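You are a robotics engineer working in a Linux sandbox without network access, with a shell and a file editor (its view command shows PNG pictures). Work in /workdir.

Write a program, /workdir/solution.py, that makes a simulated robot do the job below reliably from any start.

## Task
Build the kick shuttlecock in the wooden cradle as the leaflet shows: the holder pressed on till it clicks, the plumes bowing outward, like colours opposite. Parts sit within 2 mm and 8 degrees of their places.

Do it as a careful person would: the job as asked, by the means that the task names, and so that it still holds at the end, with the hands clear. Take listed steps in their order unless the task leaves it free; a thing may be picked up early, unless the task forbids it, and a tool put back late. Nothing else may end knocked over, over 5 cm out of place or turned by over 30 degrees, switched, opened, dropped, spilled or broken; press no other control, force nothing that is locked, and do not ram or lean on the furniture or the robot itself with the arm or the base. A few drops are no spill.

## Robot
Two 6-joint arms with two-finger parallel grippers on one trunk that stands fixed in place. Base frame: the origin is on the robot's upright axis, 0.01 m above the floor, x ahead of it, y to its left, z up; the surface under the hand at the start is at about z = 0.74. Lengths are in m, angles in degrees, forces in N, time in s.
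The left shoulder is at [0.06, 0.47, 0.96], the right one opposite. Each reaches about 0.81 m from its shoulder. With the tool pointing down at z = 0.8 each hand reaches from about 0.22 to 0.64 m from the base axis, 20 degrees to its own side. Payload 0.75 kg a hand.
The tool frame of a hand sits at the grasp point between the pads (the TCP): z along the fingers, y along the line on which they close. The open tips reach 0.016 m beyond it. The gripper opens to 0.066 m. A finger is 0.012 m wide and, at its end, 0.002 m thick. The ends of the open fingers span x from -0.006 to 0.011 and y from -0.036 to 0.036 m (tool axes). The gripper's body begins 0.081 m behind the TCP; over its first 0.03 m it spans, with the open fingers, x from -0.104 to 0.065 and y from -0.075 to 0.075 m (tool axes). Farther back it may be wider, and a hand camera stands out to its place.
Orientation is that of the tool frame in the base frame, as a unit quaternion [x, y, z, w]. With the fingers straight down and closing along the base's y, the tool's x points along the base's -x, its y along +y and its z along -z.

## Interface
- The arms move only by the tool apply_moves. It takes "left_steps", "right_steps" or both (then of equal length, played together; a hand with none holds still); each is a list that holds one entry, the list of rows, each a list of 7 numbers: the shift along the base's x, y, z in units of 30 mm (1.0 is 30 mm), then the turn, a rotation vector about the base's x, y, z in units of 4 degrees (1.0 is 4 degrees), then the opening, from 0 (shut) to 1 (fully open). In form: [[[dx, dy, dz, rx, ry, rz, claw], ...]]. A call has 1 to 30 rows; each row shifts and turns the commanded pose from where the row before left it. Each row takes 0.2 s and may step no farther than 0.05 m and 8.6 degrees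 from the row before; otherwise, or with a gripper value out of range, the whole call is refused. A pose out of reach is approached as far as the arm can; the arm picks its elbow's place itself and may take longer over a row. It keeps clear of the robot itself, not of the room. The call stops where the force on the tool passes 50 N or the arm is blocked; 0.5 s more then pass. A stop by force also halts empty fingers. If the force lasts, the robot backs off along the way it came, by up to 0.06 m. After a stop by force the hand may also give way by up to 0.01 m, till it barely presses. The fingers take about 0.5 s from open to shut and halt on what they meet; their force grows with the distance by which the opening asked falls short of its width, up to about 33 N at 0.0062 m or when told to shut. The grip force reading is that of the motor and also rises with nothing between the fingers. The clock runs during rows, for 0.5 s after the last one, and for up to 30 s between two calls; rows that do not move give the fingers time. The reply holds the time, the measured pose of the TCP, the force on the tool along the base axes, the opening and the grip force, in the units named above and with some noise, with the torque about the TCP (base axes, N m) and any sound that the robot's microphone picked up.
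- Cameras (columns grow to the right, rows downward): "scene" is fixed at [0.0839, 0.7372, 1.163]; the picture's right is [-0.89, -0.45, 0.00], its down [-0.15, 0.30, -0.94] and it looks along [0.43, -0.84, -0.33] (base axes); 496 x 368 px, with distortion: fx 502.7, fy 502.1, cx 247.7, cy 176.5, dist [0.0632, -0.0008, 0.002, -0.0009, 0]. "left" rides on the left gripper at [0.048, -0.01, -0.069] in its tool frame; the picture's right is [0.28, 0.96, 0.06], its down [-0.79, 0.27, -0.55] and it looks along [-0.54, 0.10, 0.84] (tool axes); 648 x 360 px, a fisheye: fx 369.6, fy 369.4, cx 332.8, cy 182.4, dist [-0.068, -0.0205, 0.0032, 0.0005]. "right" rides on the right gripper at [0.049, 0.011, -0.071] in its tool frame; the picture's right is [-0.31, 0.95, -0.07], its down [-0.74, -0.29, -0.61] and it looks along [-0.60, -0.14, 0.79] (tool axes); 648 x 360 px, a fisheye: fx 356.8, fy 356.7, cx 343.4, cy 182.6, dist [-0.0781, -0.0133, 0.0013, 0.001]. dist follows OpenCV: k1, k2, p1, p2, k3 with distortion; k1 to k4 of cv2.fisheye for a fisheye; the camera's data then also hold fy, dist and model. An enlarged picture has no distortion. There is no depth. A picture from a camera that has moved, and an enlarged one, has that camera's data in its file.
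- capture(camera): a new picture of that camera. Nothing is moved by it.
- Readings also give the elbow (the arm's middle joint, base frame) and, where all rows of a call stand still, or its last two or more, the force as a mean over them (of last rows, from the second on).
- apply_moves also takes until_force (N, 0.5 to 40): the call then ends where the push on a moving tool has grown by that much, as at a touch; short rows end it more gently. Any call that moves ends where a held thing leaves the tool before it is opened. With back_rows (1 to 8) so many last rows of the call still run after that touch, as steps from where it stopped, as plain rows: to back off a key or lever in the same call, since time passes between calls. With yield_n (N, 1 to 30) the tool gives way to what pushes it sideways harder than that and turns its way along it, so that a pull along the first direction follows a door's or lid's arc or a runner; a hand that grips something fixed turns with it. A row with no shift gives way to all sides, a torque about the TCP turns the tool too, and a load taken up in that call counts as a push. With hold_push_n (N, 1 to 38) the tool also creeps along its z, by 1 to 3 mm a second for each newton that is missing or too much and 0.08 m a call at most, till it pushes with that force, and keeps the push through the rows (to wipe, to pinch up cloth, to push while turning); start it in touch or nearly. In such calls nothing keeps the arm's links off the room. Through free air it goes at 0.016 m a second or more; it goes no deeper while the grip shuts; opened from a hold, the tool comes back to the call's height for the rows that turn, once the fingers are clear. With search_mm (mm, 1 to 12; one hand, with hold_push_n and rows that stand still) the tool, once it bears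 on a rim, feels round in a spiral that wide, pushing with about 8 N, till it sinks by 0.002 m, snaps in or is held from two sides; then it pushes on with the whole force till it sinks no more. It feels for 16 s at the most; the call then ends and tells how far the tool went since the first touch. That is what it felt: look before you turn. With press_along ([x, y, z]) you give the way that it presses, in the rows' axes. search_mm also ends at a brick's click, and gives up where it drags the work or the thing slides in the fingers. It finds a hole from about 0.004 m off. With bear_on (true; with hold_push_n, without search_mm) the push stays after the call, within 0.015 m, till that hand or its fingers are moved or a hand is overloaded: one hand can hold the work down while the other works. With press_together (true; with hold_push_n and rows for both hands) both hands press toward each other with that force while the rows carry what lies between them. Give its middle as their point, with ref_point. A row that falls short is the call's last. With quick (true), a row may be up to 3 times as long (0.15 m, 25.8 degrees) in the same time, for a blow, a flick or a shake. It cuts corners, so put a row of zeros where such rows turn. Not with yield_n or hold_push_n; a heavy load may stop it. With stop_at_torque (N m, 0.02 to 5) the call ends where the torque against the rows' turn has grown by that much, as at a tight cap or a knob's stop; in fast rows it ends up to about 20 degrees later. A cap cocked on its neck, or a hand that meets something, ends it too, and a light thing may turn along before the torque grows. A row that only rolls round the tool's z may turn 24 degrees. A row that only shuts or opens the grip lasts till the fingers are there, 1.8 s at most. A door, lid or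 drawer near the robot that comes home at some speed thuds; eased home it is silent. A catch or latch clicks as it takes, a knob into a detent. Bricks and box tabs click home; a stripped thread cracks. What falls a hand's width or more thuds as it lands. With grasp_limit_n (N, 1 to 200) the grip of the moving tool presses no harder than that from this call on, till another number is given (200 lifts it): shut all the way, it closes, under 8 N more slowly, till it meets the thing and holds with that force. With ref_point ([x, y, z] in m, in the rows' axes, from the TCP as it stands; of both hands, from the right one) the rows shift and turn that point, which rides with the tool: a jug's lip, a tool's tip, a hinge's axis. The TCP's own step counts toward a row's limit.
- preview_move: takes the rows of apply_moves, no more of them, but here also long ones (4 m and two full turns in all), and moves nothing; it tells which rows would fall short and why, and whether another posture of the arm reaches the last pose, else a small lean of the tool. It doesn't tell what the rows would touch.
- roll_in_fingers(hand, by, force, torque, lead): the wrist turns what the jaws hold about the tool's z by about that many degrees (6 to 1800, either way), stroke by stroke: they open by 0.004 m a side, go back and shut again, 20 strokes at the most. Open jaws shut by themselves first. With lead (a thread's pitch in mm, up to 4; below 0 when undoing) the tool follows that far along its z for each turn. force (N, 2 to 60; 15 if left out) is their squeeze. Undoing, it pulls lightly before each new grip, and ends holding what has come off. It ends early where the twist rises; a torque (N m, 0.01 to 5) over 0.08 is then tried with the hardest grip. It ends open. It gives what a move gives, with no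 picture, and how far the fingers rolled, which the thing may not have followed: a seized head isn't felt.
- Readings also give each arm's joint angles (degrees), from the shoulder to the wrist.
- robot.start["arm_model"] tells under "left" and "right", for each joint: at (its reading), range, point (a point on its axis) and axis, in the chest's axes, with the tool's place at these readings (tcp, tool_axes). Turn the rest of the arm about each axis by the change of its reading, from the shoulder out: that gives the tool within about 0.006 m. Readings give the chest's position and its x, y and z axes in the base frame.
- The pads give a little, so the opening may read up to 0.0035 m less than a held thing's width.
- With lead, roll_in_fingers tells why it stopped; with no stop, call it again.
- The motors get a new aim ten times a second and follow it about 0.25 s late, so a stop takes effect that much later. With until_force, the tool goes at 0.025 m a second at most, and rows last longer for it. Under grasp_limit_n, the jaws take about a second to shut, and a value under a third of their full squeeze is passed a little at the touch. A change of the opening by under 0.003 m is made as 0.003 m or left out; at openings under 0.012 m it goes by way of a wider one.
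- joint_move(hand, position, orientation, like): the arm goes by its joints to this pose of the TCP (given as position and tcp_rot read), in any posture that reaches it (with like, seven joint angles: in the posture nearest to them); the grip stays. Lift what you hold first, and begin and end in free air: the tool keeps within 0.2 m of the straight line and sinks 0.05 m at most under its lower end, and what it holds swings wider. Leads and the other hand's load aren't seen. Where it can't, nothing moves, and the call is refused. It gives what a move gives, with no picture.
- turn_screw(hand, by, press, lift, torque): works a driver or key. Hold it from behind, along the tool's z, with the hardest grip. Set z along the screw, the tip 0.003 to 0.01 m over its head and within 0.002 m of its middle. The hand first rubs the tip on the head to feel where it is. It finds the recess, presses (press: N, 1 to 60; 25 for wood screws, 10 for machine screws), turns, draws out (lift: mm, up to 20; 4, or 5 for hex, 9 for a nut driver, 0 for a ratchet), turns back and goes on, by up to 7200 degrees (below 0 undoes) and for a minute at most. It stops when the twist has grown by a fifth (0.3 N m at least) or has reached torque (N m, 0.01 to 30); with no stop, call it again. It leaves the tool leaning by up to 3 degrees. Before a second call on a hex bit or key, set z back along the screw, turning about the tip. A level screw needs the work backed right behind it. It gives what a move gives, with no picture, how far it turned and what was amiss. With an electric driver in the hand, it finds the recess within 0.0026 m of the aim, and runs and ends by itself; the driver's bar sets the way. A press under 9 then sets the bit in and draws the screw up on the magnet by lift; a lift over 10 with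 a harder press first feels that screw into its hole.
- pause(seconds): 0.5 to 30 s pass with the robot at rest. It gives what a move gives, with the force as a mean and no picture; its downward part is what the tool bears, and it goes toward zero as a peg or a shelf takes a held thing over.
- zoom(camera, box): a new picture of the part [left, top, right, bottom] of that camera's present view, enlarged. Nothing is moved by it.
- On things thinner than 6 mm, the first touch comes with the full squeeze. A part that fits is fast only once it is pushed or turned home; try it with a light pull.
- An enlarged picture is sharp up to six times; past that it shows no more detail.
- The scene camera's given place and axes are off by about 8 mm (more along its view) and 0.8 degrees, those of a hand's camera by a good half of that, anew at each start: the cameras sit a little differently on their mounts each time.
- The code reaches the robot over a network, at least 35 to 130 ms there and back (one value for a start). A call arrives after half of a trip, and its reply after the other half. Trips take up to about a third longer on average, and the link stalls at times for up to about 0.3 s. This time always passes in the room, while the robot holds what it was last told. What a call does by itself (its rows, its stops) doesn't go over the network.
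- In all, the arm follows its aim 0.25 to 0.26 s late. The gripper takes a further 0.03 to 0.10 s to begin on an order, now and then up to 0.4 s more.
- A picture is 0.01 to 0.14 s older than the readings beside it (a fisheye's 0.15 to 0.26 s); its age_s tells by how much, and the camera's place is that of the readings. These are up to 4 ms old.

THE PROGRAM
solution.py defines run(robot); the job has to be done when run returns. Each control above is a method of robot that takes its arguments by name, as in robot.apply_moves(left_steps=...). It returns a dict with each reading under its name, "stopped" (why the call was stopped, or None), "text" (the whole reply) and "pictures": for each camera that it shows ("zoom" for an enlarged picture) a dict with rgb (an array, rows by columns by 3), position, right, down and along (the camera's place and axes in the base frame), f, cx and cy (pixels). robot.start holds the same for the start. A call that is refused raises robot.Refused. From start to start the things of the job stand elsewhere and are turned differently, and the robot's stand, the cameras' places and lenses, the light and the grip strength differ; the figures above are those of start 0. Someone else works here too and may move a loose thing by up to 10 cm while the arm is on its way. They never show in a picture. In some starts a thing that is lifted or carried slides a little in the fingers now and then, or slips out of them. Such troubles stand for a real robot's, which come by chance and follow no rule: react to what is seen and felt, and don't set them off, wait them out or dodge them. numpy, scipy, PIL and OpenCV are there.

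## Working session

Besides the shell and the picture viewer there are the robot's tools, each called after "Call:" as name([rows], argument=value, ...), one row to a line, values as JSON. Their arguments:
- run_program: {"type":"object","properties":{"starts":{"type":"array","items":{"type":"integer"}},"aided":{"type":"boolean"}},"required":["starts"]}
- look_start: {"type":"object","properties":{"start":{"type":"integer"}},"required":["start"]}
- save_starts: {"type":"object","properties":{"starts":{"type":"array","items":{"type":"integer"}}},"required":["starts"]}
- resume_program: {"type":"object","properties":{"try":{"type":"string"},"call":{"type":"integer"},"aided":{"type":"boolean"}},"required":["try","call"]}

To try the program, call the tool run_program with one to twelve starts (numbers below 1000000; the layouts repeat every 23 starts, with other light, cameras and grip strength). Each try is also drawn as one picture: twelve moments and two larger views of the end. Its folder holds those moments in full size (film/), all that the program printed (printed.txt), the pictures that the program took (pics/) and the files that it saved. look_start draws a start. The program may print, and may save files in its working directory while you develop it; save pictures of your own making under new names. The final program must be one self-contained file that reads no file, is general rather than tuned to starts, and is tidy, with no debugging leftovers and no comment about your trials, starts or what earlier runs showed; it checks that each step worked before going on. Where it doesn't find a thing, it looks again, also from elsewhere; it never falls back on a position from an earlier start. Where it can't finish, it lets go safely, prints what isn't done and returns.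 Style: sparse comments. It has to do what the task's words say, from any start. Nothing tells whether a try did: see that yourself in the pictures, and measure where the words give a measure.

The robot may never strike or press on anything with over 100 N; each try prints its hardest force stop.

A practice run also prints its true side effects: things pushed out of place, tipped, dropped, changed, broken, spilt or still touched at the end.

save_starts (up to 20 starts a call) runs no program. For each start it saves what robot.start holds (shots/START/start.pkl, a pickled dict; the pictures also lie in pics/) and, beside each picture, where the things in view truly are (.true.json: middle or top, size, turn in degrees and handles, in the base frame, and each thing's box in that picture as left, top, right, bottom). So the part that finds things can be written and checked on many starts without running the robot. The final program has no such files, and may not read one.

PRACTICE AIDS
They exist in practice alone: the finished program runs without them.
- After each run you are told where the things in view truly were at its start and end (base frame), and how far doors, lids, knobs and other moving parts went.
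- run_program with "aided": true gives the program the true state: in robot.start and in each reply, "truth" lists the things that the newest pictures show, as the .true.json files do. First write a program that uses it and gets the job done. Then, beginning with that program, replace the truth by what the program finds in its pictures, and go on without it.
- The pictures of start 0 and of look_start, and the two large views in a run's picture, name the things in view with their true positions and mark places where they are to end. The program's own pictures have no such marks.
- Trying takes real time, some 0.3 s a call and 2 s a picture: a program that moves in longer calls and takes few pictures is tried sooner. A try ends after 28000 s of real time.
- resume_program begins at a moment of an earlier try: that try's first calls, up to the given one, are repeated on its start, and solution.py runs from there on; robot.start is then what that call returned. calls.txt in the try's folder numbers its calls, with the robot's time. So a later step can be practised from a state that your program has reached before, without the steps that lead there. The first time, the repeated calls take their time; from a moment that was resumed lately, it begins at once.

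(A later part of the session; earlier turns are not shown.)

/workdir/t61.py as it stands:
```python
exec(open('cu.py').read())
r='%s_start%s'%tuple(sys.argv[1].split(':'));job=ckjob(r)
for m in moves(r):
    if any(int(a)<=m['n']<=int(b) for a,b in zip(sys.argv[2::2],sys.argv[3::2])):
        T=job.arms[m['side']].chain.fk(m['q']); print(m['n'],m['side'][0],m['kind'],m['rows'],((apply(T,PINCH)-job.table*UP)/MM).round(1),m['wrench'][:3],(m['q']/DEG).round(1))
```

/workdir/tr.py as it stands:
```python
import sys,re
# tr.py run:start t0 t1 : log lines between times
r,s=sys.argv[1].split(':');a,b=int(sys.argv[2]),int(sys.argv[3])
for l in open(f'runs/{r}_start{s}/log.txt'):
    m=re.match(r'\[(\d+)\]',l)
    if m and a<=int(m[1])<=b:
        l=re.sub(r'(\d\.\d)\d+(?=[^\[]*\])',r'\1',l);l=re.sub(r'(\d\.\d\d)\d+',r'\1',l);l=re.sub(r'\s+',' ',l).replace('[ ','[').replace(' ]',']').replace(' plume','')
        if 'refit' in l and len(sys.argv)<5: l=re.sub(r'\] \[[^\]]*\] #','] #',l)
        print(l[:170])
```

View /tmp/m.png

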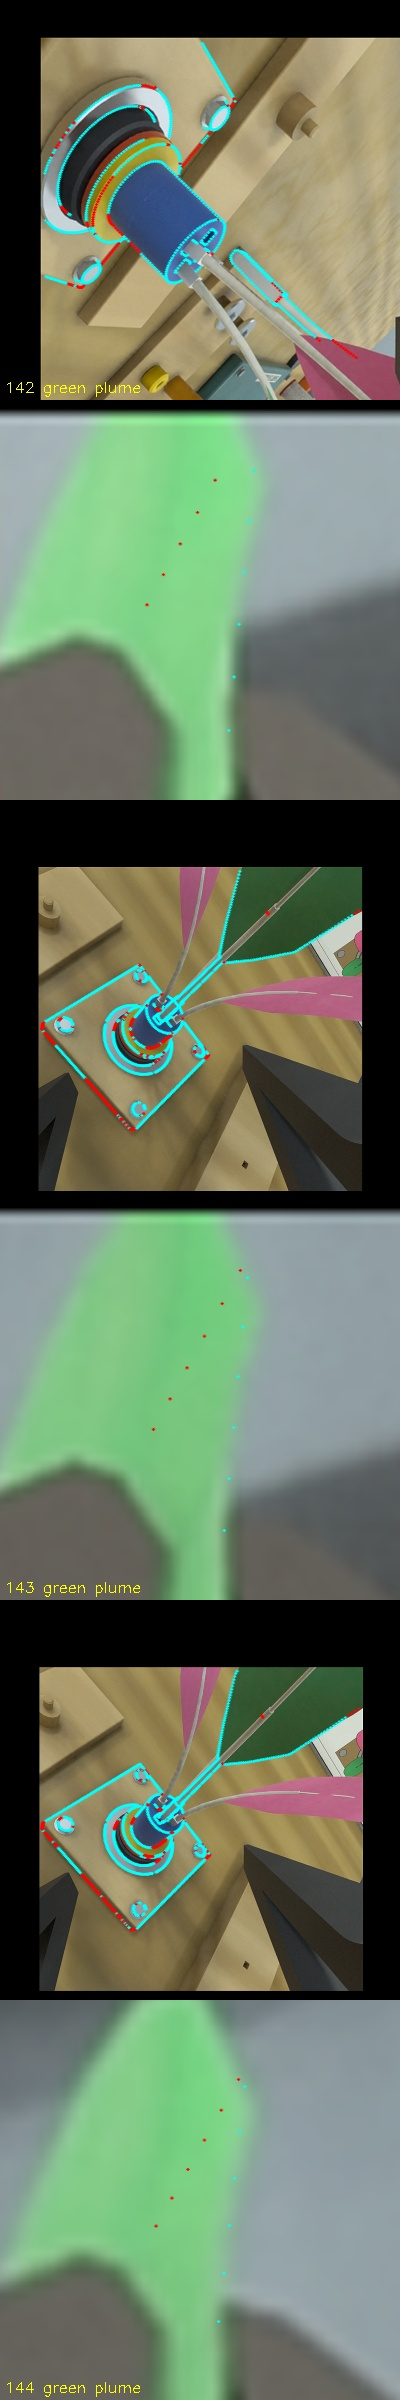

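```bash
cd /workdir; OMP_NUM_THREADS=1 python t61.py 052:86 686 716 745 762; grep -n "^ *70[4-8]\b" runs/052_start86/calls.txt | cut -c1-600; grep -l "was blocked" runs/0[3-5]*/log.txt
```

```text
686 l glide 8 [ 445.4 -142.6  191.5] [-5.8  5.6  2.6] [ 46.2  48.6  63.7 105.4  33.5  29.1]
689 r swing 5 [ 452.1 -233.6  149.8] [ 5.9  1.  -2.1] [  8.8  24.  102.6  62.1  68.  -78.3]
691 r swing 37 [ 471.7 -427.7  110.4] [ 4.1  2.7 -1.6] [ 29.5  17.5 122.3 -71.   53.7 -91. ]
692 r swing 17 [ 414.4 -196.5  136.1] [ 2.3  2.4 -2.1] [  52.7    9.1  132.  -104.8   32.8  -96.1]
693 r swing 5 [ 430.  -157.1  102.3] [-1.7 -3.3  2.4] [  54.6   19.9  124.  -106.9   34.5  -91.4]
696 l glide 5 [ 446.2 -143.   184.1] [-7.7  7.9  1.7] [ 44.9  51.8  59.3 101.5  38.8  31.3]
697 l creep 2 [ 446.  -142.8  183.8] [-6.9  6.3  1.8] [ 44.9  51.8  59.4 101.4  38.8  31.5]
698 l creep 2 [ 449.2 -144.7  190.6] [-6.2  5.7  0.7] [44.9 51.8 57.9 99.5 38.3 34.1]
699 l creep 2 [ 447.9 -143.   184.4] [ 7.6 -7.3 -0.4] [ 44.9  51.7  59.1 100.9  38.3  32.3]
700 l creep 2 [ 447.4 -143.1  184.4] [ 0.8 -0.2 -0.4] [ 44.9  51.8  59.1 101.   38.5  32.2]
701 l creep 2 [ 447.2 -143.   184.1] [ 1.6 -2.4 -0.3] [ 44.9  51.8  59.1 100.8  38.5  32.2]
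704 l creep 2 [ 446.5 -142.3  181.7] [ 3.4 -4.5  2.2] [ 44.9  51.8  60.2 103.7  38.7  28.8]
708 l glide 10 [ 446.1 -140.7  210. ] [-0.5  1.5  0.7] [44.6 49.5 58.2 95.9 39.3 38.2]
710 r swing 5 [ 405.2 -180.3  143.9] [ 2.7  3.4 -2.7] [  56.1    9.   129.8  -97.8   34.6 -101.3]
711 r swing 25 [ 460.4 -412.3  103.4] [-2.3 -1.2  0.9] [ 29.5  15.2 122.  -61.8  49.  -57.1]
714 r swing 62 [ 499.9 -240.9  246.2] [-7.  -0.5 -1.1] [  6.7  23.2  84.1  56.6  79.4 117.6]
745 l creep 2 [ 448.5 -145.   185.1] [-4.8  6.3  1.2] [44.7 52.7 56.1 95.7 39.3 37.4]
748 l creep 2 [ 448.4 -145.3  186.3] [-5.6  4.4  0.1] [44.7 52.7 55.8 95.  39.4 38.2]
749 l creep 2 [ 447.7 -145.   184.4] [ 5.5 -4.8 -0.1] [44.7 52.7 56.4 96.6 39.5 36.5]
750 l creep 2 [ 447.8 -145.2  185.5] [-3.6  3.2 -0.6] [44.7 52.7 55.7 94.6 39.5 38.6]
753 l creep 2 [ 446.2 -141.7  178.8] [ 0.8 -1.7  1.8] [44.4 52.8 57.9 99.2 40.5 32.8]
756 l glide 5 [ 446.9 -142.   168.3] [-6.7  7.1  2.9] [44.3 54.2 57.3 99.8 41.1 31.9]
757 l grip 3 [ 447.1 -142.1  168.3] [-4.8  5.   2.1] [44.2 54.2 57.3 99.9 41.1 31.8]
758 l glide 14 [446.3 -97.3 169.4] [ 7.6 -6.4 -3.9] [ 40.9  47.2  70.7 104.1  44.7  24. ]
761 r swing 18 [ 394.3 -467.4  347. ] [ 0.7  0.4 -2.6] [ 0.2 -9.6 89.7 -0.1 89.9  0.2]
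762 l grip 3 [447.1 -96.5 169.1] [ 5.8 -4.4 -2.3] [ 40.9  47.   71.1 104.5  44.3  23.8]
704:704 1281.5 s apply_moves
705:705 1281.6 s zoom
706:706 1281.7 s zoom
707:707 1284.1 s apply_moves
708:708 1286.7 s apply_moves
runs/051_start67/log.txt
runs/052_start86/log.txt
```

```bash
cd /workdir; python tr.py 052:47 770 960 | cut -c1-150 | head -20; echo; python tr.py 052:53 840 1060 | cut -c1-150 | head -20; echo; python tr.py 052:55 1440 1540 | cut -c1-150 | head -30
```

```text
[772] refit yellow disc 0.7 378 0 [0.6 0.5] #47 
[772] off [0.6 -0.7 12.0 -0.5 0.4 0.4] [1.8 -0.7 -1.] [-1.4 -2.2 1.6] 
[775] refit yellow disc 0.68 377 0 [0.6 0.5] #48 
[775] off [0.5 0.0 12.1 -0.5 0.3 0.3] [-0.3 -0.9 0.4] [-1.5 -2.1 1.7] 
[781] refit yellow disc 0.68 272 0 [0.6 0.6] #49 
[781] off [0.1 0.0 -0.0 0.5 -0.2 0.] 
[781] CHECKPOINT 273 done yellow disc 
[783] direct [0.8 0.2] 
[783] pick feather holder right 0.24 0.03 [0. -0. 16.7] [-0.0 0.1 -0.9] [63.4 38.1 89.6 4.7 44.3 -33.9] 
[791] close feather holder 0.00 212 [0. 0. 0. 0. 0. 0.] #50 
[791] TROUBLE the feather holder is not where it was expected build>mount>take>close_on 
[869] stack #51 
[869] yellow disc 0.82 284.94 [0.1 0.1 0.0 0.4 -0.2 -0.0] 
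[875] feather holder [0.7 0.3 0.] 
[876] pink [0.7 0.7] 
[882] green [0.7 0.7] 
[895] CHECKPOINT 333 survey 2 of 26 views 
[906] direct [0.8 0.2] 
[906] pick feather holder right 0.25 0.03 [0. 0. 16.7] [-0. -0. -1.] [60.8 29.8 105.2 -2.5 45.4 28.6] 
[923] close feather holder 0.65 205 [-0.6 0.2 0.3 -0.2 0.0 -0.1] #52 

[843] refit feather holder 0.74 282 0 [0.6 0.6 0.5] #54 
[843] off [0.0 -0.1 -0.6 0.6 0.4 0.3] 
[843] CHECKPOINT 275 done feather holder 
[843] direct [0.8 0.3] 
[852] pick pink right 0.92 0.01 [1.7 0. 43.0] [0.2 0.2 -0.9] [54.1 45.4 80.2 -5.0 35.8 -122.2] 
[863] close pink 0.04 109 [0.1 -0.9 -0.3 0.0 0.0 -0.0] #55 
[863] TROUBLE the pink is not where it was expected build>mount>take>close_on 
[946] stack #56 
[946] feather holder 0.82 434.92 [-0.0 0.3 0.1 0.1 0.0 0.2] 
[953] pink [0.7 0.7 0.0] 
[954] green [0.8 0.8] 
[964] CHECKPOINT 336 survey 2 of 26 views 
[967] direct [0.8 0.3] 
[969] pick pink right 1.11 0.01 [1.7 -0. 43.0] [0.3 0.2 -0.8] [63.6 40.6 92.2 -33.1 28.8 89.4] 
[979] close pink 0.80 229 [-0.0 -0.4 -0.5 -0.8 0.5 -0.2] #57 
[982] close pink 0.78 130 [-0.0 -0.3 -0.6 -1.3 0.4 -0.2] #58 
[983] close pink 0.77 146 [0.1 0.1 -0.6 -1.6 0.3 -0.1] #59 
[986] close pink 0.75 154 [0.3 0.0 -0.6 -1.9 0.2 -0.1] #60 
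[990] refit pink 0.75 129 0 [] #61 
[990] hold 1.8 [0.3 -0.9 0.0 1.5 -0.7 1.2] pinch [2.3 1.1 43.3] 

[1442] refit green 0.79 294 0 [] #105 
[1442] hold 1.6 [0.5 0.3 -0.0 1.4 1.3 -0.5] pinch [-0.0 0.1 28.9] 
[1442] room 20.0 
[1442] direct or taken inf 4.15 
[1442] handover 1.34 [16.9 29.6 112.4 108.8 79.9 79.9] [49.8 45.3 74.6 87.4 52.4 150.1] [0.4 0.1 0.9] [36.7 0. 119.1] 
[1451] path left 23 -1.51 [16.6 20.] 
[1475] refit green 0.63 232 16 [] #106 
[1475] hold 1.6 [0.0 0.2 0.3 2.9 -1.3 0.1] pinch [0.3 -0.2 28.9] 
[1477] close green 0.34 244 [0.6 0.5 0.0 -0.0 0.0 0.1] #107 
[1477] TROUBLE the green is not where it was expected build>mount>regrasp>hand_over>close_on 
[1478] refit green 0.80 56 0 [] #108 
[1478] hold 1.6 [0.3 -0.3 -1.3 -1.7 1.6 -0.0] pinch [0.3 -0.5 29.7] 
[1487] refit green 0.79 296 0 [] #109 
[1487] hold 1.6 [0.1 -0.1 -0.9 -3.0 1.3 0.9] pinch [0.4 -0.3 29.4] 
[1487] direct [2.4 2.6] 
[1488] room 20.0 
[1488] direct or taken inf 4.15 
[1488] handover 1.39 [27.5 39.5 69.9 95.9 71.2 -47.3] [30.7 45.7 68.4 117.9 58.1 -25.5] [0.5 0.0 1.0] [36.7 0. 119.1] 
[1510] refit green 0.61 224 20 [] #110 
[1510] hold 1.6 [0.2 -0.1 -0.9 -1.5 0.3 0.6] pinch [0.6 -0.8 29.9] 
[1513] close green 0.62 168 [-0.0 -0.1 0.7 0.6 -0.4 0.1] #111 
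[1516] close green 0.57 172 [0.0 0.2 0.8 1.0 -0.6 -0.1] #112 
[1518] close green 0.54 180 [-0.2 0.1 0.3 1.4 -0.9 0.0] #113 
[1520] close green 0.55 185 [-0.5 -0.1 0.5 1.6 -1.0 0.3] #114 
[1528] refit green 0.66 357 6 [] #115 
[1528] hold 0.6 [1.8 3.7 3.3 0.2 -2.0 1.8] pinch [37.5 -0.3 119.4] 
[1528] room 20.0 
[1528] direct or taken 1.08 5.65 
[1528] CHECKPOINT 552 held green 
[1533] path right 11 -0.0 [20. 17.3] 
```

```bash
cd /workdir; cat > t90.py <<'E'
import cv2,glob,numpy as np,re
seen={}
for d in sorted(glob.glob('runs/0[3-5]*_start*')):
    s=int(d.split('start')[1].split('_')[0])
    f=glob.glob(d+'/film/00_0s.png')
    if f and s>=20: seen[s]=f[0]
print(len(seen),sorted(seen))
ims=[]
for s in sorted(seen):
    im=cv2.imread(seen[s]);h,w=im.shape[:2]
    c=im[int(h*.15):int(h*.85),:int(w*.5)];c=cv2.resize(c,(190,196),interpolation=cv2.INTER_AREA)
    cv2.putText(c,str(s),(150,14),0,.5,(0,0,255));ims.append(c)
while len(ims)%10: ims.append(ims[0]*0)
cv2.imwrite('/tmp/m.png',np.vstack([np.hstack(ims[i:i+10]) for i in range(0,len(ims),10)]));print(h,w)
E
python t90.py
```

```text
63 [20, 21, 22, 23, 24, 25, 26, 27, 28, 29, 30, 31, 32, 33, 34, 35, 36, 37, 38, 39, 40, 41, 42, 43, 44, 45, 46, 47, 48, 49, 50, 51, 52, 53, 54, 55, 56, 57, 58, 59, 60, 61, 62, 63, 64, 65, 66, 67, 68, 72, 73, 79, 82, 86, 90, 95, 96, 118, 141, 164, 187, 210, 233]
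400 640
```

View /tmp/m.png

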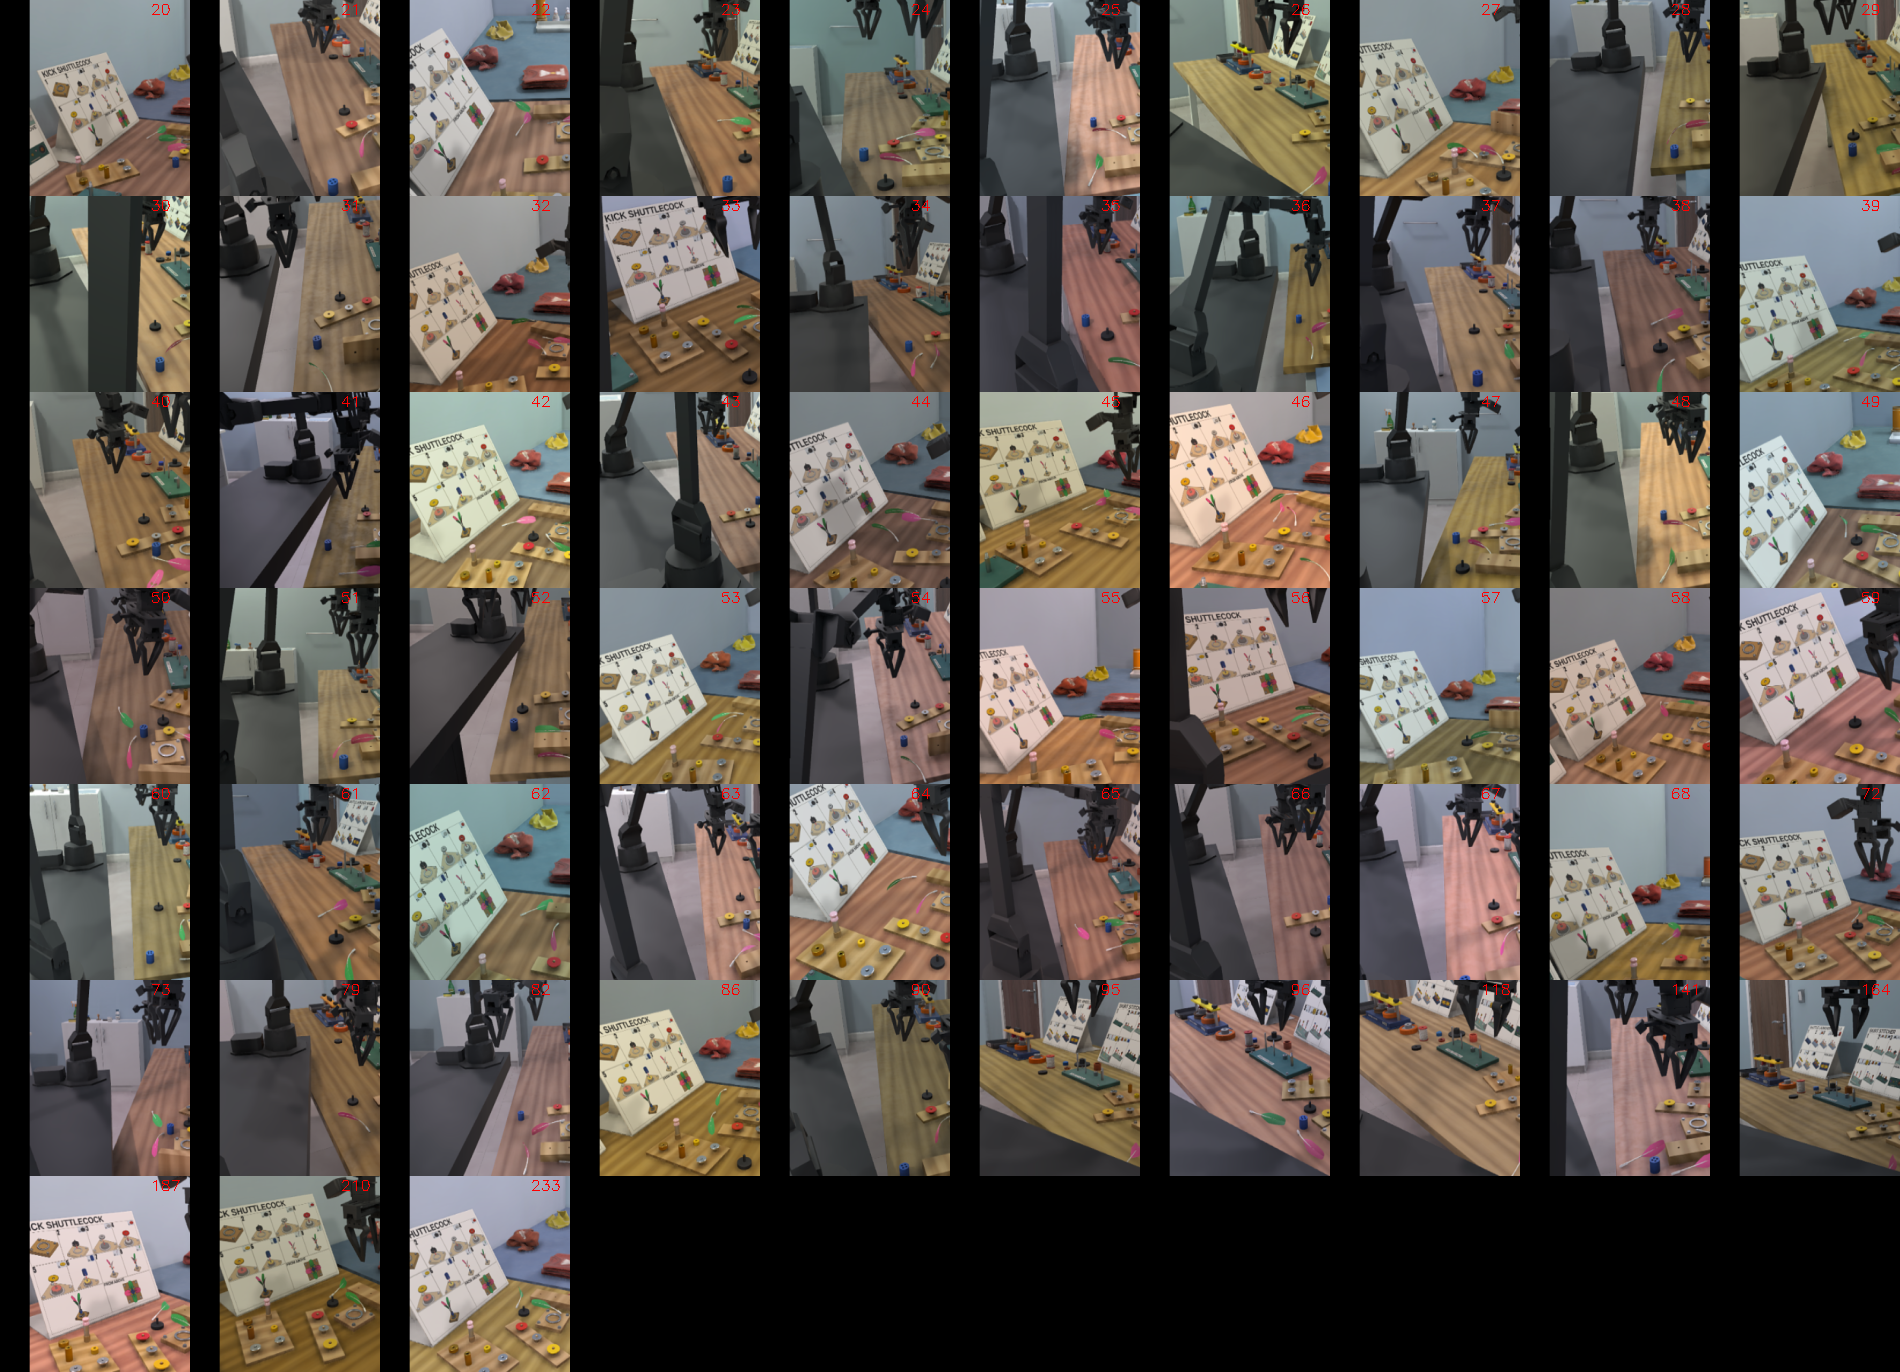

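Call:
run_program(starts=[69,74,80,83,84,85,87,102,105,256])

```text
start 69: the program ran to its end; ended at 1698 s after 876 calls; force stops 0; side effects: none; picture: runs/053_start69/film.png
truly, at the start (base frame, m): rubber foot middle [0.358, -0.084, 0.753], turned -109.0 degrees; steel washer middle [0.487, 0.064, 0.758], turned -73.0 degrees; red disc middle [0.418, 0.065, 0.759], turned 81.0 degrees; yellow disc middle [0.556, 0.064, 0.759], turned -72.0 degrees; pink plume middle [0.587, -0.058, 0.743], turned 7.0 degrees; green plume middle [0.415, 0.193, 0.743], turned 28.0 degrees; pink plume middle [0.645, -0.075, 0.743], turned -14.0 degrees; green plume middle [0.669, -0.19, 0.743], turned 123.0 degrees; feather holder middle [0.274, -0.197, 0.753], turned 111.0 degrees; feather block middle [0.504, -0.173, 0.751], turned -110.0 degrees; peg board middle [0.492, 0.065, 0.752], turned -90.0 degrees; tension disc middle [0.533, 0.152, 0.76], turned 95.0 degrees; tension disc middle [0.527, 0.216, 0.76], turned 95.0 degrees; tension buffer middle [0.602, 0.159, 0.754], turned 95.0 degrees
truly, at the end (base frame, m): rubber foot middle [0.467, -0.065, 0.764], turned -154.0 degrees; steel washer middle [0.467, -0.064, 0.762], turned -54.0 degrees; red disc middle [0.467, -0.065, 0.764], turned 18.0 degrees; yellow disc middle [0.467, -0.065, 0.767], turned -102.0 degrees; pink plume middle [0.463, -0.035, 0.839], turned 90.0 degrees; green plume middle [0.496, -0.068, 0.839], turned 0.0 degrees; pink plume middle [0.464, -0.095, 0.839], turned -90.0 degrees; green plume middle [0.436, -0.061, 0.839], turned -180.0 degrees; feather holder middle [0.467, -0.065, 0.781], turned 0.0 degrees; folded red t-shirt middle [0.579, -0.462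, 0.771], turned -87.0 degrees; folded red t-shirt middle [0.582, -0.458, 0.75], turned -90.0 degrees; spool seat middle [0.542, 0.631, 0.745], turned 99.0 degrees
Trouble: the red disc is not in its place
Trouble: the feather holder is not where it was expected
The shuttlecock is built.

start 74: the program ran to its end; ended at 1184 s after 578 calls; force stops 0; side effects: none; picture: runs/053_start74/film.png
truly, at the start (base frame, m): rubber foot middle [0.573, 0.013, 0.762], turned -77.0 degrees; steel washer middle [0.447, 0.185, 0.768], turned -91.0 degrees; red disc middle [0.52, 0.169, 0.768], turned 78.0 degrees; yellow disc middle [0.374, 0.2, 0.768], turned 101.0 degrees; pink plume middle [0.311, 0.007, 0.753], turned -60.0 degrees; green plume middle [0.672, 0.116, 0.753], turned -153.0 degrees; pink plume middle [0.405, 0.019, 0.76], turned -120.0 degrees; green plume middle [0.536, -0.147, 0.753], turned -91.0 degrees; feather holder middle [0.287, -0.105, 0.761], turned -130.0 degrees; feather block middle [0.473, -0.062, 0.759], turned -95.0 degrees; peg board middle [0.453, 0.183, 0.76], turned -102.0 degrees; tension disc middle [0.525, 0.304, 0.767], turned 66.0 degrees; tension disc middle [0.551, 0.361, 0.767], turned 66.0 degrees; tension buffer middle [0.588, 0.276, 0.762], turned 66.0 degrees; folded red t-shirt middle [0.541, -0.353, 0.779], turned -93.0 degrees; thread guide middle [0.655, 0.246, 0.785], turned 66.0 degrees
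truly, at the end (base frame, m): rubber foot middle [0.472, 0.053, 0.774], turned -48.0 degrees; steel washer middle [0.473, 0.053, 0.772], turned -60.0 degrees; red disc middle [0.472, 0.053, 0.774], turned 70.0 degrees; yellow disc middle [0.472, 0.053, 0.777], turned -3.0 degrees; pink plume middle [0.474, 0.086, 0.856], turned 86.0 degrees; green plume middle [0.504, 0.047, 0.855], turned -4.0 degrees; pink plume middle [0.471, 0.021, 0.856], turned -94.0 degrees; green plume middle [0.44, 0.059, 0.856], turned 176.0 degrees; feather holder middle [0.472, 0.053, 0.792], turned -94.0 degrees; folded red t-shirt middle [0.541, -0.353, 0.779], turned -93.0 degrees; tension disc middle [0.551, 0.361, 0.767], turned 66.0 degrees; folded red t-shirt middle [0.545, -0.35, 0.758], turned -96.0 degrees; tension disc middle [0.525, 0.304, 0.767], turned 66.0 degrees; brass pillar middle [0.613, 0.333, 0.772], turned 66.0 degrees
The shuttlecock is built.

start 80: the program ran to its end; ended at 1376 s after 719 calls; force stops 0; side effects: none; picture: runs/053_start80/film.png
truly, at the start (base frame, m): rubber foot middle [0.654, 0.178, 0.765], turned 92.0 degrees; steel washer middle [0.486, 0.216, 0.771], turned -78.0 degrees; red disc middle [0.413, 0.225, 0.771], turned 79.0 degrees; yellow disc middle [0.559, 0.207, 0.771], turned -94.0 degrees; pink plume middle [0.318, 0.053, 0.756], turned -44.0 degrees; green plume middle [0.505, -0.011, 0.787], turned -67.0 degrees; pink plume middle [0.368, 0.082, 0.756], turned 137.0 degrees; green plume middle [0.611, 0.098, 0.756], turned 111.0 degrees; feather holder middle [0.303, 0.16, 0.764], turned -175.0 degrees; tension disc middle [0.561, 0.381, 0.772], turned 133.0 degrees; peg board middle [0.492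, 0.216, 0.763], turned -97.0 degrees; tension disc middle [0.608, 0.332, 0.772], turned 133.0 degrees; brass pillar middle [0.615, 0.432, 0.775], turned 133.0 degrees; feather block middle [0.543, -0.035, 0.782], turned -75.0 degrees; parts board middle [0.642, 0.411, 0.764], turned -47.0 degrees; tension buffer middle [0.661, 0.383, 0.765], turned 133.0 degrees
truly, at the end (base frame, m): rubber foot middle [0.511, 0.111, 0.777], turned 108.0 degrees; steel washer middle [0.512, 0.111, 0.775], turned -78.0 degrees; red disc middle [0.512, 0.111, 0.777], turned 139.0 degrees; yellow disc middle [0.512, 0.111, 0.78], turned -124.0 degrees; pink plume middle [0.505, 0.143, 0.856], turned 102.0 degrees; green plume middle [0.541, 0.122, 0.856], turned 12.0 degrees; pink plume middle [0.515, 0.08, 0.856], turned -78.0 degrees; green plume middle [0.481, 0.102, 0.856], turned -168.0 degrees; feather holder middle [0.511, 0.111, 0.794], turned 102.0 degrees; tension disc middle [0.561, 0.381, 0.772], turned 133.0 degrees; brass pillar middle [0.615, 0.432, 0.775], turned 133.0 degrees; tension disc middle [0.608, 0.332, 0.772], turned 133.0 degrees; parts board middle [0.642, 0.411, 0.764], turned -47.0 degrees; brass thumb nut middle [0.673, 0.485, 0.768], turned 133.0 degrees
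The shuttlecock is built.

start 83: the program ran to its end; ended at 1286 s after 668 calls; force stops 0; side effects: none; picture: runs/053_start83/film.png
truly, at the start (base frame, m): rubber foot middle [0.362, 0.102, 0.769], turned -118.0 degrees; steel washer middle [0.542, 0.052, 0.775], turned -82.0 degrees; red disc middle [0.47, 0.059, 0.776], turned 93.0 degrees; yellow disc middle [0.613, 0.042, 0.776], turned 73.0 degrees; pink plume middle [0.647, -0.213, 0.761], turned 114.0 degrees; green plume middle [0.423, -0.074, 0.761], turned -36.0 degrees; pink plume middle [0.434, -0.25, 0.761], turned 53.0 degrees; green plume middle [0.656, -0.102, 0.761], turned 91.0 degrees; feather holder middle [0.284, -0.216, 0.769], turned -138.0 degrees; feather block middle [0.501, -0.21, 0.767], turned -94.0 degrees; peg board middle [0.547, 0.051, 0.768], turned -97.0 degrees; tension disc middle [0.534, 0.179, 0.777], turned 70.0 degrees; folded red t-shirt middle [0.558, -0.485, 0.787], turned -93.0 degrees; folded red t-shirt middle [0.561, -0.481, 0.766], turned -95.0 degrees; tension disc middle [0.556, 0.241, 0.777], turned 70.0 degrees; tension buffer middle [0.601, 0.155, 0.77], turned 70.0 degrees
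truly, at the end (base frame, m): rubber foot middle [0.484, -0.079, 0.781], turned -87.0 degrees; steel washer middle [0.485, -0.079, 0.779], turned -35.0 degrees; red disc middle [0.484, -0.08, 0.782], turned 34.0 degrees; yellow disc middle [0.484, -0.08, 0.784], turned 67.0 degrees; pink plume middle [0.476, -0.111, 0.859], turned -93.0 degrees; green plume middle [0.513, -0.078, 0.861], turned -4.0 degrees; pink plume middle [0.481, -0.049, 0.86], turned 86.0 degrees; green plume middle [0.451, -0.074, 0.858], turned 176.0 degrees; feather holder middle [0.484, -0.08, 0.799], turned -4.0 degrees; folded red t-shirt middle [0.558, -0.485, 0.787], turned -93.0 degrees; folded red t-shirt middle [0.561, -0.481, 0.766], turned -95.0 degrees; spool seat middle [0.554, 0.627, 0.761], turned 45.0 degrees; tension disc middle [0.556, 0.241, 0.777], turned 70.0 degrees
The shuttlecock is built.

start 84: the program ran to its end; ended at 1573 s after 802 calls; force stops 0; side effects: none; picture: runs/053_start84/film.png
truly, at the start (base frame, m): rubber foot middle [0.322, -0.198, 0.764], turned 1.0 degrees; steel washer middle [0.483, -0.12, 0.771], turned 88.0 degrees; red disc middle [0.557, -0.106, 0.771], turned 92.0 degrees; yellow disc middle [0.408, -0.135, 0.771], turned -94.0 degrees; pink plume middle [0.39, 0.005, 0.755], turned 94.0 degrees; green plume middle [0.312, -0.33, 0.755], turned -49.0 degrees; pink plume middle [0.588, -0.2, 0.755], turned -141.0 degrees; green plume middle [0.589, -0.407, 0.755], turned -101.0 degrees; feather holder middle [0.532, -0.052, 0.764], turned -162.0 degrees; tension disc middle [0.554, 0.034, 0.771], turned 70.0 degrees; tension disc middle [0.576, 0.095, 0.771], turned 70.0 degrees; peg board middle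 [0.489, -0.119, 0.763], turned -79.0 degrees; feather block middle [0.492, -0.313, 0.762], turned -78.0 degrees; tension buffer middle [0.621, 0.009, 0.765], turned 70.0 degrees; brass pillar middle [0.644, 0.07, 0.773], turned 70.0 degrees; parts board middle [0.637, 0.038, 0.763], turned -110.0 degrees
truly, at the end (base frame, m): rubber foot middle [0.465, -0.224, 0.777], turned -14.0 degrees; steel washer middle [0.465, -0.224, 0.775], turned 58.0 degrees; red disc middle [0.464, -0.225, 0.777], turned 33.0 degrees; yellow disc middle [0.465, -0.225, 0.78], turned -154.0 degrees; pink plume middle [0.466, -0.257, 0.859], turned -90.0 degrees; green plume middle [0.432, -0.224, 0.859], turned 180.0 degrees; pink plume middle [0.463, -0.192, 0.859], turned 90.0 degrees; green plume middle [0.498, -0.229, 0.859], turned 0.0 degrees; feather holder middle [0.465, -0.224, 0.796], turned -90.0 degrees; thread spool middle [0.525, 0.597, 0.777], turned 41.0 degrees; feather block middle [0.492, -0.313, 0.762], turned -78.0 degrees; folded red t-shirt middle [0.562, -0.626, 0.781], turned -89.0 degrees; spool seat middle [0.574, 0.507, 0.756], turned 65.0 degrees; folded red t-shirt middle [0.565, -0.622, 0.761], turned -92.0 degrees
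Trouble: the feather holder is not where it was expected
Trouble: the green plume does not go in
The shuttlecock is built.

start 85: the program ran to its end; ended at 1327 s after 692 calls; force stops 0; side effects: none; picture: runs/053_start85/film.png
truly, at the start (base frame, m): rubber foot middle [0.443, -0.315, 0.769], turned -172.0 degrees; steel washer middle [0.481, 0.028, 0.775], turned -85.0 degrees; red disc middle [0.551, 0.01, 0.775], turned 96.0 degrees; yellow disc middle [0.411, 0.045, 0.775], turned 72.0 degrees; pink plume middle [0.282, -0.228, 0.759], turned 9.0 degrees; green plume middle [0.631, -0.279, 0.76], turned -73.0 degrees; pink plume middle [0.552, -0.128, 0.76], turned 157.0 degrees; green plume middle [0.416, -0.105, 0.76], turned -57.0 degrees; feather holder middle [0.305, -0.039, 0.769], turned 40.0 degrees; peg board middle [0.487, 0.026, 0.768], turned -104.0 degrees; feather block middle [0.474, -0.248, 0.767], turned -94.0 degrees; tension disc middle [0.594, 0.105, 0.774], turned 69.0 degrees; folded red t-shirt middle [0.5, -0.546, 0.787], turned -98.0 degrees; tension disc middle [0.616, 0.16, 0.774], turned 69.0 degrees; tension buffer middle [0.655, 0.081, 0.77], turned 69.0 degrees; folded red t-shirt middle [0.504, -0.543, 0.766], turned -101.0 degrees
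truly, at the end (base frame, m): rubber foot middle [0.464, -0.135, 0.781], turned -155.0 degrees; steel washer middle [0.464, -0.135, 0.779], turned -145.0 degrees; red disc middle [0.464, -0.135, 0.781], turned 142.0 degrees; yellow disc middle [0.464, -0.135, 0.784], turned 21.0 degrees; pink plume middle [0.473, -0.105, 0.859], turned 81.0 degrees; green plume middle [0.433, -0.134, 0.859], turned 171.0 degrees; pink plume middle [0.457, -0.166, 0.859], turned -99.0 degrees; green plume middle [0.496, -0.137, 0.859], turned -9.0 degrees; feather holder middle [0.464, -0.135, 0.798], turned -9.0 degrees; folded red t-shirt middle [0.5, -0.546, 0.787], turned -98.0 degrees; folded red t-shirt middle [0.504, -0.543, 0.766], turned -101.0 degrees; feather block middle [0.465, -0.242, 0.767], turned -92.0 degrees
The shuttlecock is built.

start 87: the program ran to its end; ended at 1125 s after 582 calls; force stops 0; side effects: none; picture: runs/053_start87/film.png
truly, at the start (base frame, m): rubber foot middle [0.35, 0.349, 0.755], turned -147.0 degrees; steel washer middle [0.43, 0.289, 0.76], turned 102.0 degrees; red disc middle [0.365, 0.282, 0.76], turned -61.0 degrees; yellow disc middle [0.497, 0.297, 0.76], turned 87.0 degrees; pink plume middle [0.51, 0.162, 0.747], turned 163.0 degrees; green plume middle [0.64, 0.126, 0.747], turned 143.0 degrees; pink plume middle [0.381, -0.043, 0.747], turned 77.0 degrees; green plume middle [0.393, 0.084, 0.747], turned 77.0 degrees; feather holder middle [0.259, 0.066, 0.754], turned 86.0 degrees; feather block middle [0.47, 0.03, 0.753], turned -83.0 degrees; tension disc middle [0.472, 0.398, 0.764], turned 96.0 degrees; tension disc middle [0.466, 0.466, 0.764], turned 96.0 degrees; peg board middle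 [0.436, 0.29, 0.754], turned -84.0 degrees; brass pillar middle [0.54, 0.474, 0.766], turned 96.0 degrees; tension buffer middle [0.547, 0.405, 0.757], turned 96.0 degrees; parts board middle [0.549, 0.44, 0.756], turned -84.0 degrees
truly, at the end (base frame, m): rubber foot middle [0.445, 0.142, 0.766], turned -86.0 degrees; steel washer middle [0.445, 0.142, 0.764], turned 73.0 degrees; red disc middle [0.445, 0.142, 0.766], turned -77.0 degrees; yellow disc middle [0.445, 0.142, 0.769], turned 74.0 degrees; pink plume middle [0.444, 0.171, 0.838], turned 98.0 degrees; green plume middle [0.474, 0.149, 0.838], turned 8.0 degrees; pink plume middle [0.453, 0.113, 0.838], turned -82.0 degrees; green plume middle [0.416, 0.141, 0.838], turned -172.0 degrees; feather holder middle [0.445, 0.142, 0.782], turned 98.0 degrees; tension disc middle [0.466, 0.466, 0.764], turned 96.0 degrees; tension disc middle [0.472, 0.398, 0.764], turned 96.0 degrees; brass pillar middle [0.54, 0.474, 0.766], turned 96.0 degrees; tension buffer middle [0.547, 0.405, 0.757], turned 96.0 degrees; parts board middle [0.549, 0.44, 0.756], turned -84.0 degrees; thread guide middle [0.628, 0.413, 0.783], turned 96.0 degrees; peg board middle [0.436, 0.29, 0.754], turned -84.0 degrees
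The shuttlecock is built.

start 102: the program ran to its end; ended at 1434 s after 728 calls; force stops 0; side effects: none; picture: runs/053_start102/film.png
truly, at the start (base frame, m): rubber foot middle [0.322, 0.13, 0.766], turned -163.0 degrees; steel washer middle [0.515, 0.136, 0.772], turned -93.0 degrees; red disc middle [0.443, 0.122, 0.772], turned 104.0 degrees; yellow disc middle [0.587, 0.15, 0.772], turned 108.0 degrees; pink plume middle [0.31, 0.006, 0.757], turned -163.0 degrees; green plume middle [0.576, -0.026, 0.757], turned 96.0 degrees; pink plume middle [0.511, -0.173, 0.757], turned -100.0 degrees; green plume middle [0.536, 0.004, 0.759], turned 78.0 degrees; feather holder middle [0.404, -0.044, 0.766], turned -122.0 degrees; feather block middle [0.546, -0.109, 0.764], turned -81.0 degrees; tension disc middle [0.501, 0.229, 0.773], turned 99.0 degrees; peg board middle [0.521, 0.136, 0.765], turned -79.0 degrees; tension disc middle [0.49, 0.295, 0.773], turned 99.0 degrees; tension buffer middle [0.573, 0.241, 0.767], turned 99.0 degrees; brass pillar middle [0.562, 0.307, 0.776], turned 99.0 degrees; parts board middle [0.572, 0.275, 0.766], turned -81.0 degrees
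truly, at the end (base frame, m): rubber foot middle [0.478, 0.002, 0.778], turned 126.0 degrees; steel washer middle [0.477, 0.002, 0.776], turned -73.0 degrees; red disc middle [0.478, 0.002, 0.779], turned 167.0 degrees; yellow disc middle [0.478, 0.002, 0.781], turned 95.0 degrees; pink plume middle [0.468, 0.032, 0.858], turned 106.0 degrees; green plume middle [0.507, 0.014, 0.857], turned 16.0 degrees; pink plume middle [0.483, -0.03, 0.857], turned -74.0 degrees; green plume middle [0.446, -0.004, 0.857], turned -164.0 degrees; feather holder middle [0.478, 0.002, 0.796], turned -74.0 degrees; tension disc middle [0.49, 0.295, 0.773], turned 99.0 degrees; brass pillar middle [0.562, 0.307, 0.776], turned 99.0 degrees; tension disc middle [0.501, 0.229, 0.773], turned 99.0 degrees; folded red t-shirt middle [0.667, -0.364, 0.783], turned -76.0 degrees; parts board middle [0.572, 0.275, 0.766], turned -81.0 degrees
The shuttlecock is built.

start 105: the program ran to its end; ended at 1349 s after 679 calls; force stops 0; side effects: none; picture: runs/053_start105/film.png
truly, at the start (base frame, m): rubber foot middle [0.648, 0.093, 0.761], turned 148.0 degrees; steel washer middle [0.493, 0.182, 0.767], turned -63.0 degrees; red disc middle [0.424, 0.171, 0.767], turned -73.0 degrees; yellow disc middle [0.562, 0.193, 0.767], turned -95.0 degrees; pink plume middle [0.321, -0.095, 0.751], turned 159.0 degrees; green plume middle [0.492, -0.116, 0.751], turned 55.0 degrees; pink plume middle [0.394, 0.048, 0.763], turned -82.0 degrees; green plume middle [0.55, 0.038, 0.761], turned 39.0 degrees; feather holder middle [0.289, 0.122, 0.761], turned 97.0 degrees; feather block middle [0.488, -0.076, 0.759], turned -89.0 degrees; peg board middle [0.499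, 0.183, 0.76], turned -81.0 degrees; tension disc middle [0.531, 0.291, 0.769], turned 99.0 degrees; tension disc middle [0.521, 0.356, 0.769], turned 99.0 degrees; tension buffer middle [0.602, 0.302, 0.762], turned 99.0 degrees
truly, at the end (base frame, m): rubber foot middle [0.475, 0.039, 0.772], turned 178.0 degrees; steel washer middle [0.476, 0.038, 0.77], turned -62.0 degrees; red disc middle [0.476, 0.038, 0.773], turned -24.0 degrees; yellow disc middle [0.476, 0.039, 0.775], turned -107.0 degrees; pink plume middle [0.473, 0.009, 0.848], turned -87.0 degrees; green plume middle [0.445, 0.038, 0.848], turned -177.0 degrees; pink plume middle [0.472, 0.069, 0.848], turned 93.0 degrees; green plume middle [0.505, 0.044, 0.848], turned 2.0 degrees; feather holder middle [0.475, 0.039, 0.789], turned -177.0 degrees; tension disc middle [0.521, 0.356, 0.769], turned 99.0 degrees; folded red t-shirt middle [0.584, -0.359, 0.779], turned -88.0 degrees; brass pillar middle [0.592, 0.367, 0.772], turned 99.0 degrees; tension disc middle [0.531, 0.291, 0.769], turned 99.0 degrees; folded red t-shirt middle [0.587, -0.355, 0.758], turned -90.0 degrees; parts board middle [0.602, 0.335, 0.761], turned -81.0 degrees; tension buffer middle [0.602, 0.302, 0.762], turned 99.0 degrees
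The shuttlecock is built.

start 256: the program ran to its end; ended at 1915 s after 886 calls; force stops 0; side effects: none; picture: runs/053_start256/film.png
truly, at the start (base frame, m): rubber foot middle [0.605, 0.055, 0.771], turned 151.0 degrees; steel washer middle [0.525, 0.198, 0.777], turned 40.0 degrees; red disc middle [0.584, 0.154, 0.778], turned -127.0 degrees; yellow disc middle [0.467, 0.243, 0.778], turned 36.0 degrees; pink plume middle [0.409, -0.059, 0.761], turned 63.0 degrees; green plume middle [0.656, -0.04, 0.761], turned -16.0 degrees; pink plume middle [0.307, 0.044, 0.763], turned 80.0 degrees; green plume middle [0.531, 0.03, 0.771], turned 43.0 degrees; feather holder middle [0.314, -0.025, 0.771], turned -96.0 degrees; feather block middle [0.477, -0.024, 0.769], turned -103.0 degrees; folded red t-shirt middle [0.502, -0.322, 0.789], turned -102.0 degrees; folded red t-shirt middle [0.505, -0.319, 0.768], turned -105.0 degrees; peg board middle [0.531, 0.195, 0.77], turned -127.0 degrees
truly, at the end (base frame, m): rubber foot middle [0.494, 0.091, 0.783], turned -144.0 degrees; steel washer middle [0.494, 0.09, 0.781], turned 40.0 degrees; red disc middle [0.494, 0.091, 0.784], turned -111.0 degrees; yellow disc middle [0.494, 0.09, 0.787], turned 7.0 degrees; pink plume middle [0.484, 0.061, 0.863], turned -103.0 degrees; green plume middle [0.462, 0.094, 0.863], turned 167.0 degrees; pink plume middle [0.501, 0.122, 0.863], turned 77.0 degrees; green plume middle [0.524, 0.081, 0.863], turned -13.0 degrees; feather holder middle [0.494, 0.091, 0.801], turned -103.0 degrees; folded red t-shirt middle [0.502, -0.322, 0.789], turned -102.0 degrees; folded red t-shirt middle [0.505, -0.319, 0.768], turned -105.0 degrees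; tension disc middle [0.627, 0.347, 0.777], turned 60.0 degrees; tension disc middle [0.597, 0.294, 0.777], turned 60.0 degrees
Trouble: the rubber foot is not where it was expected
The shuttlecock is built.
```

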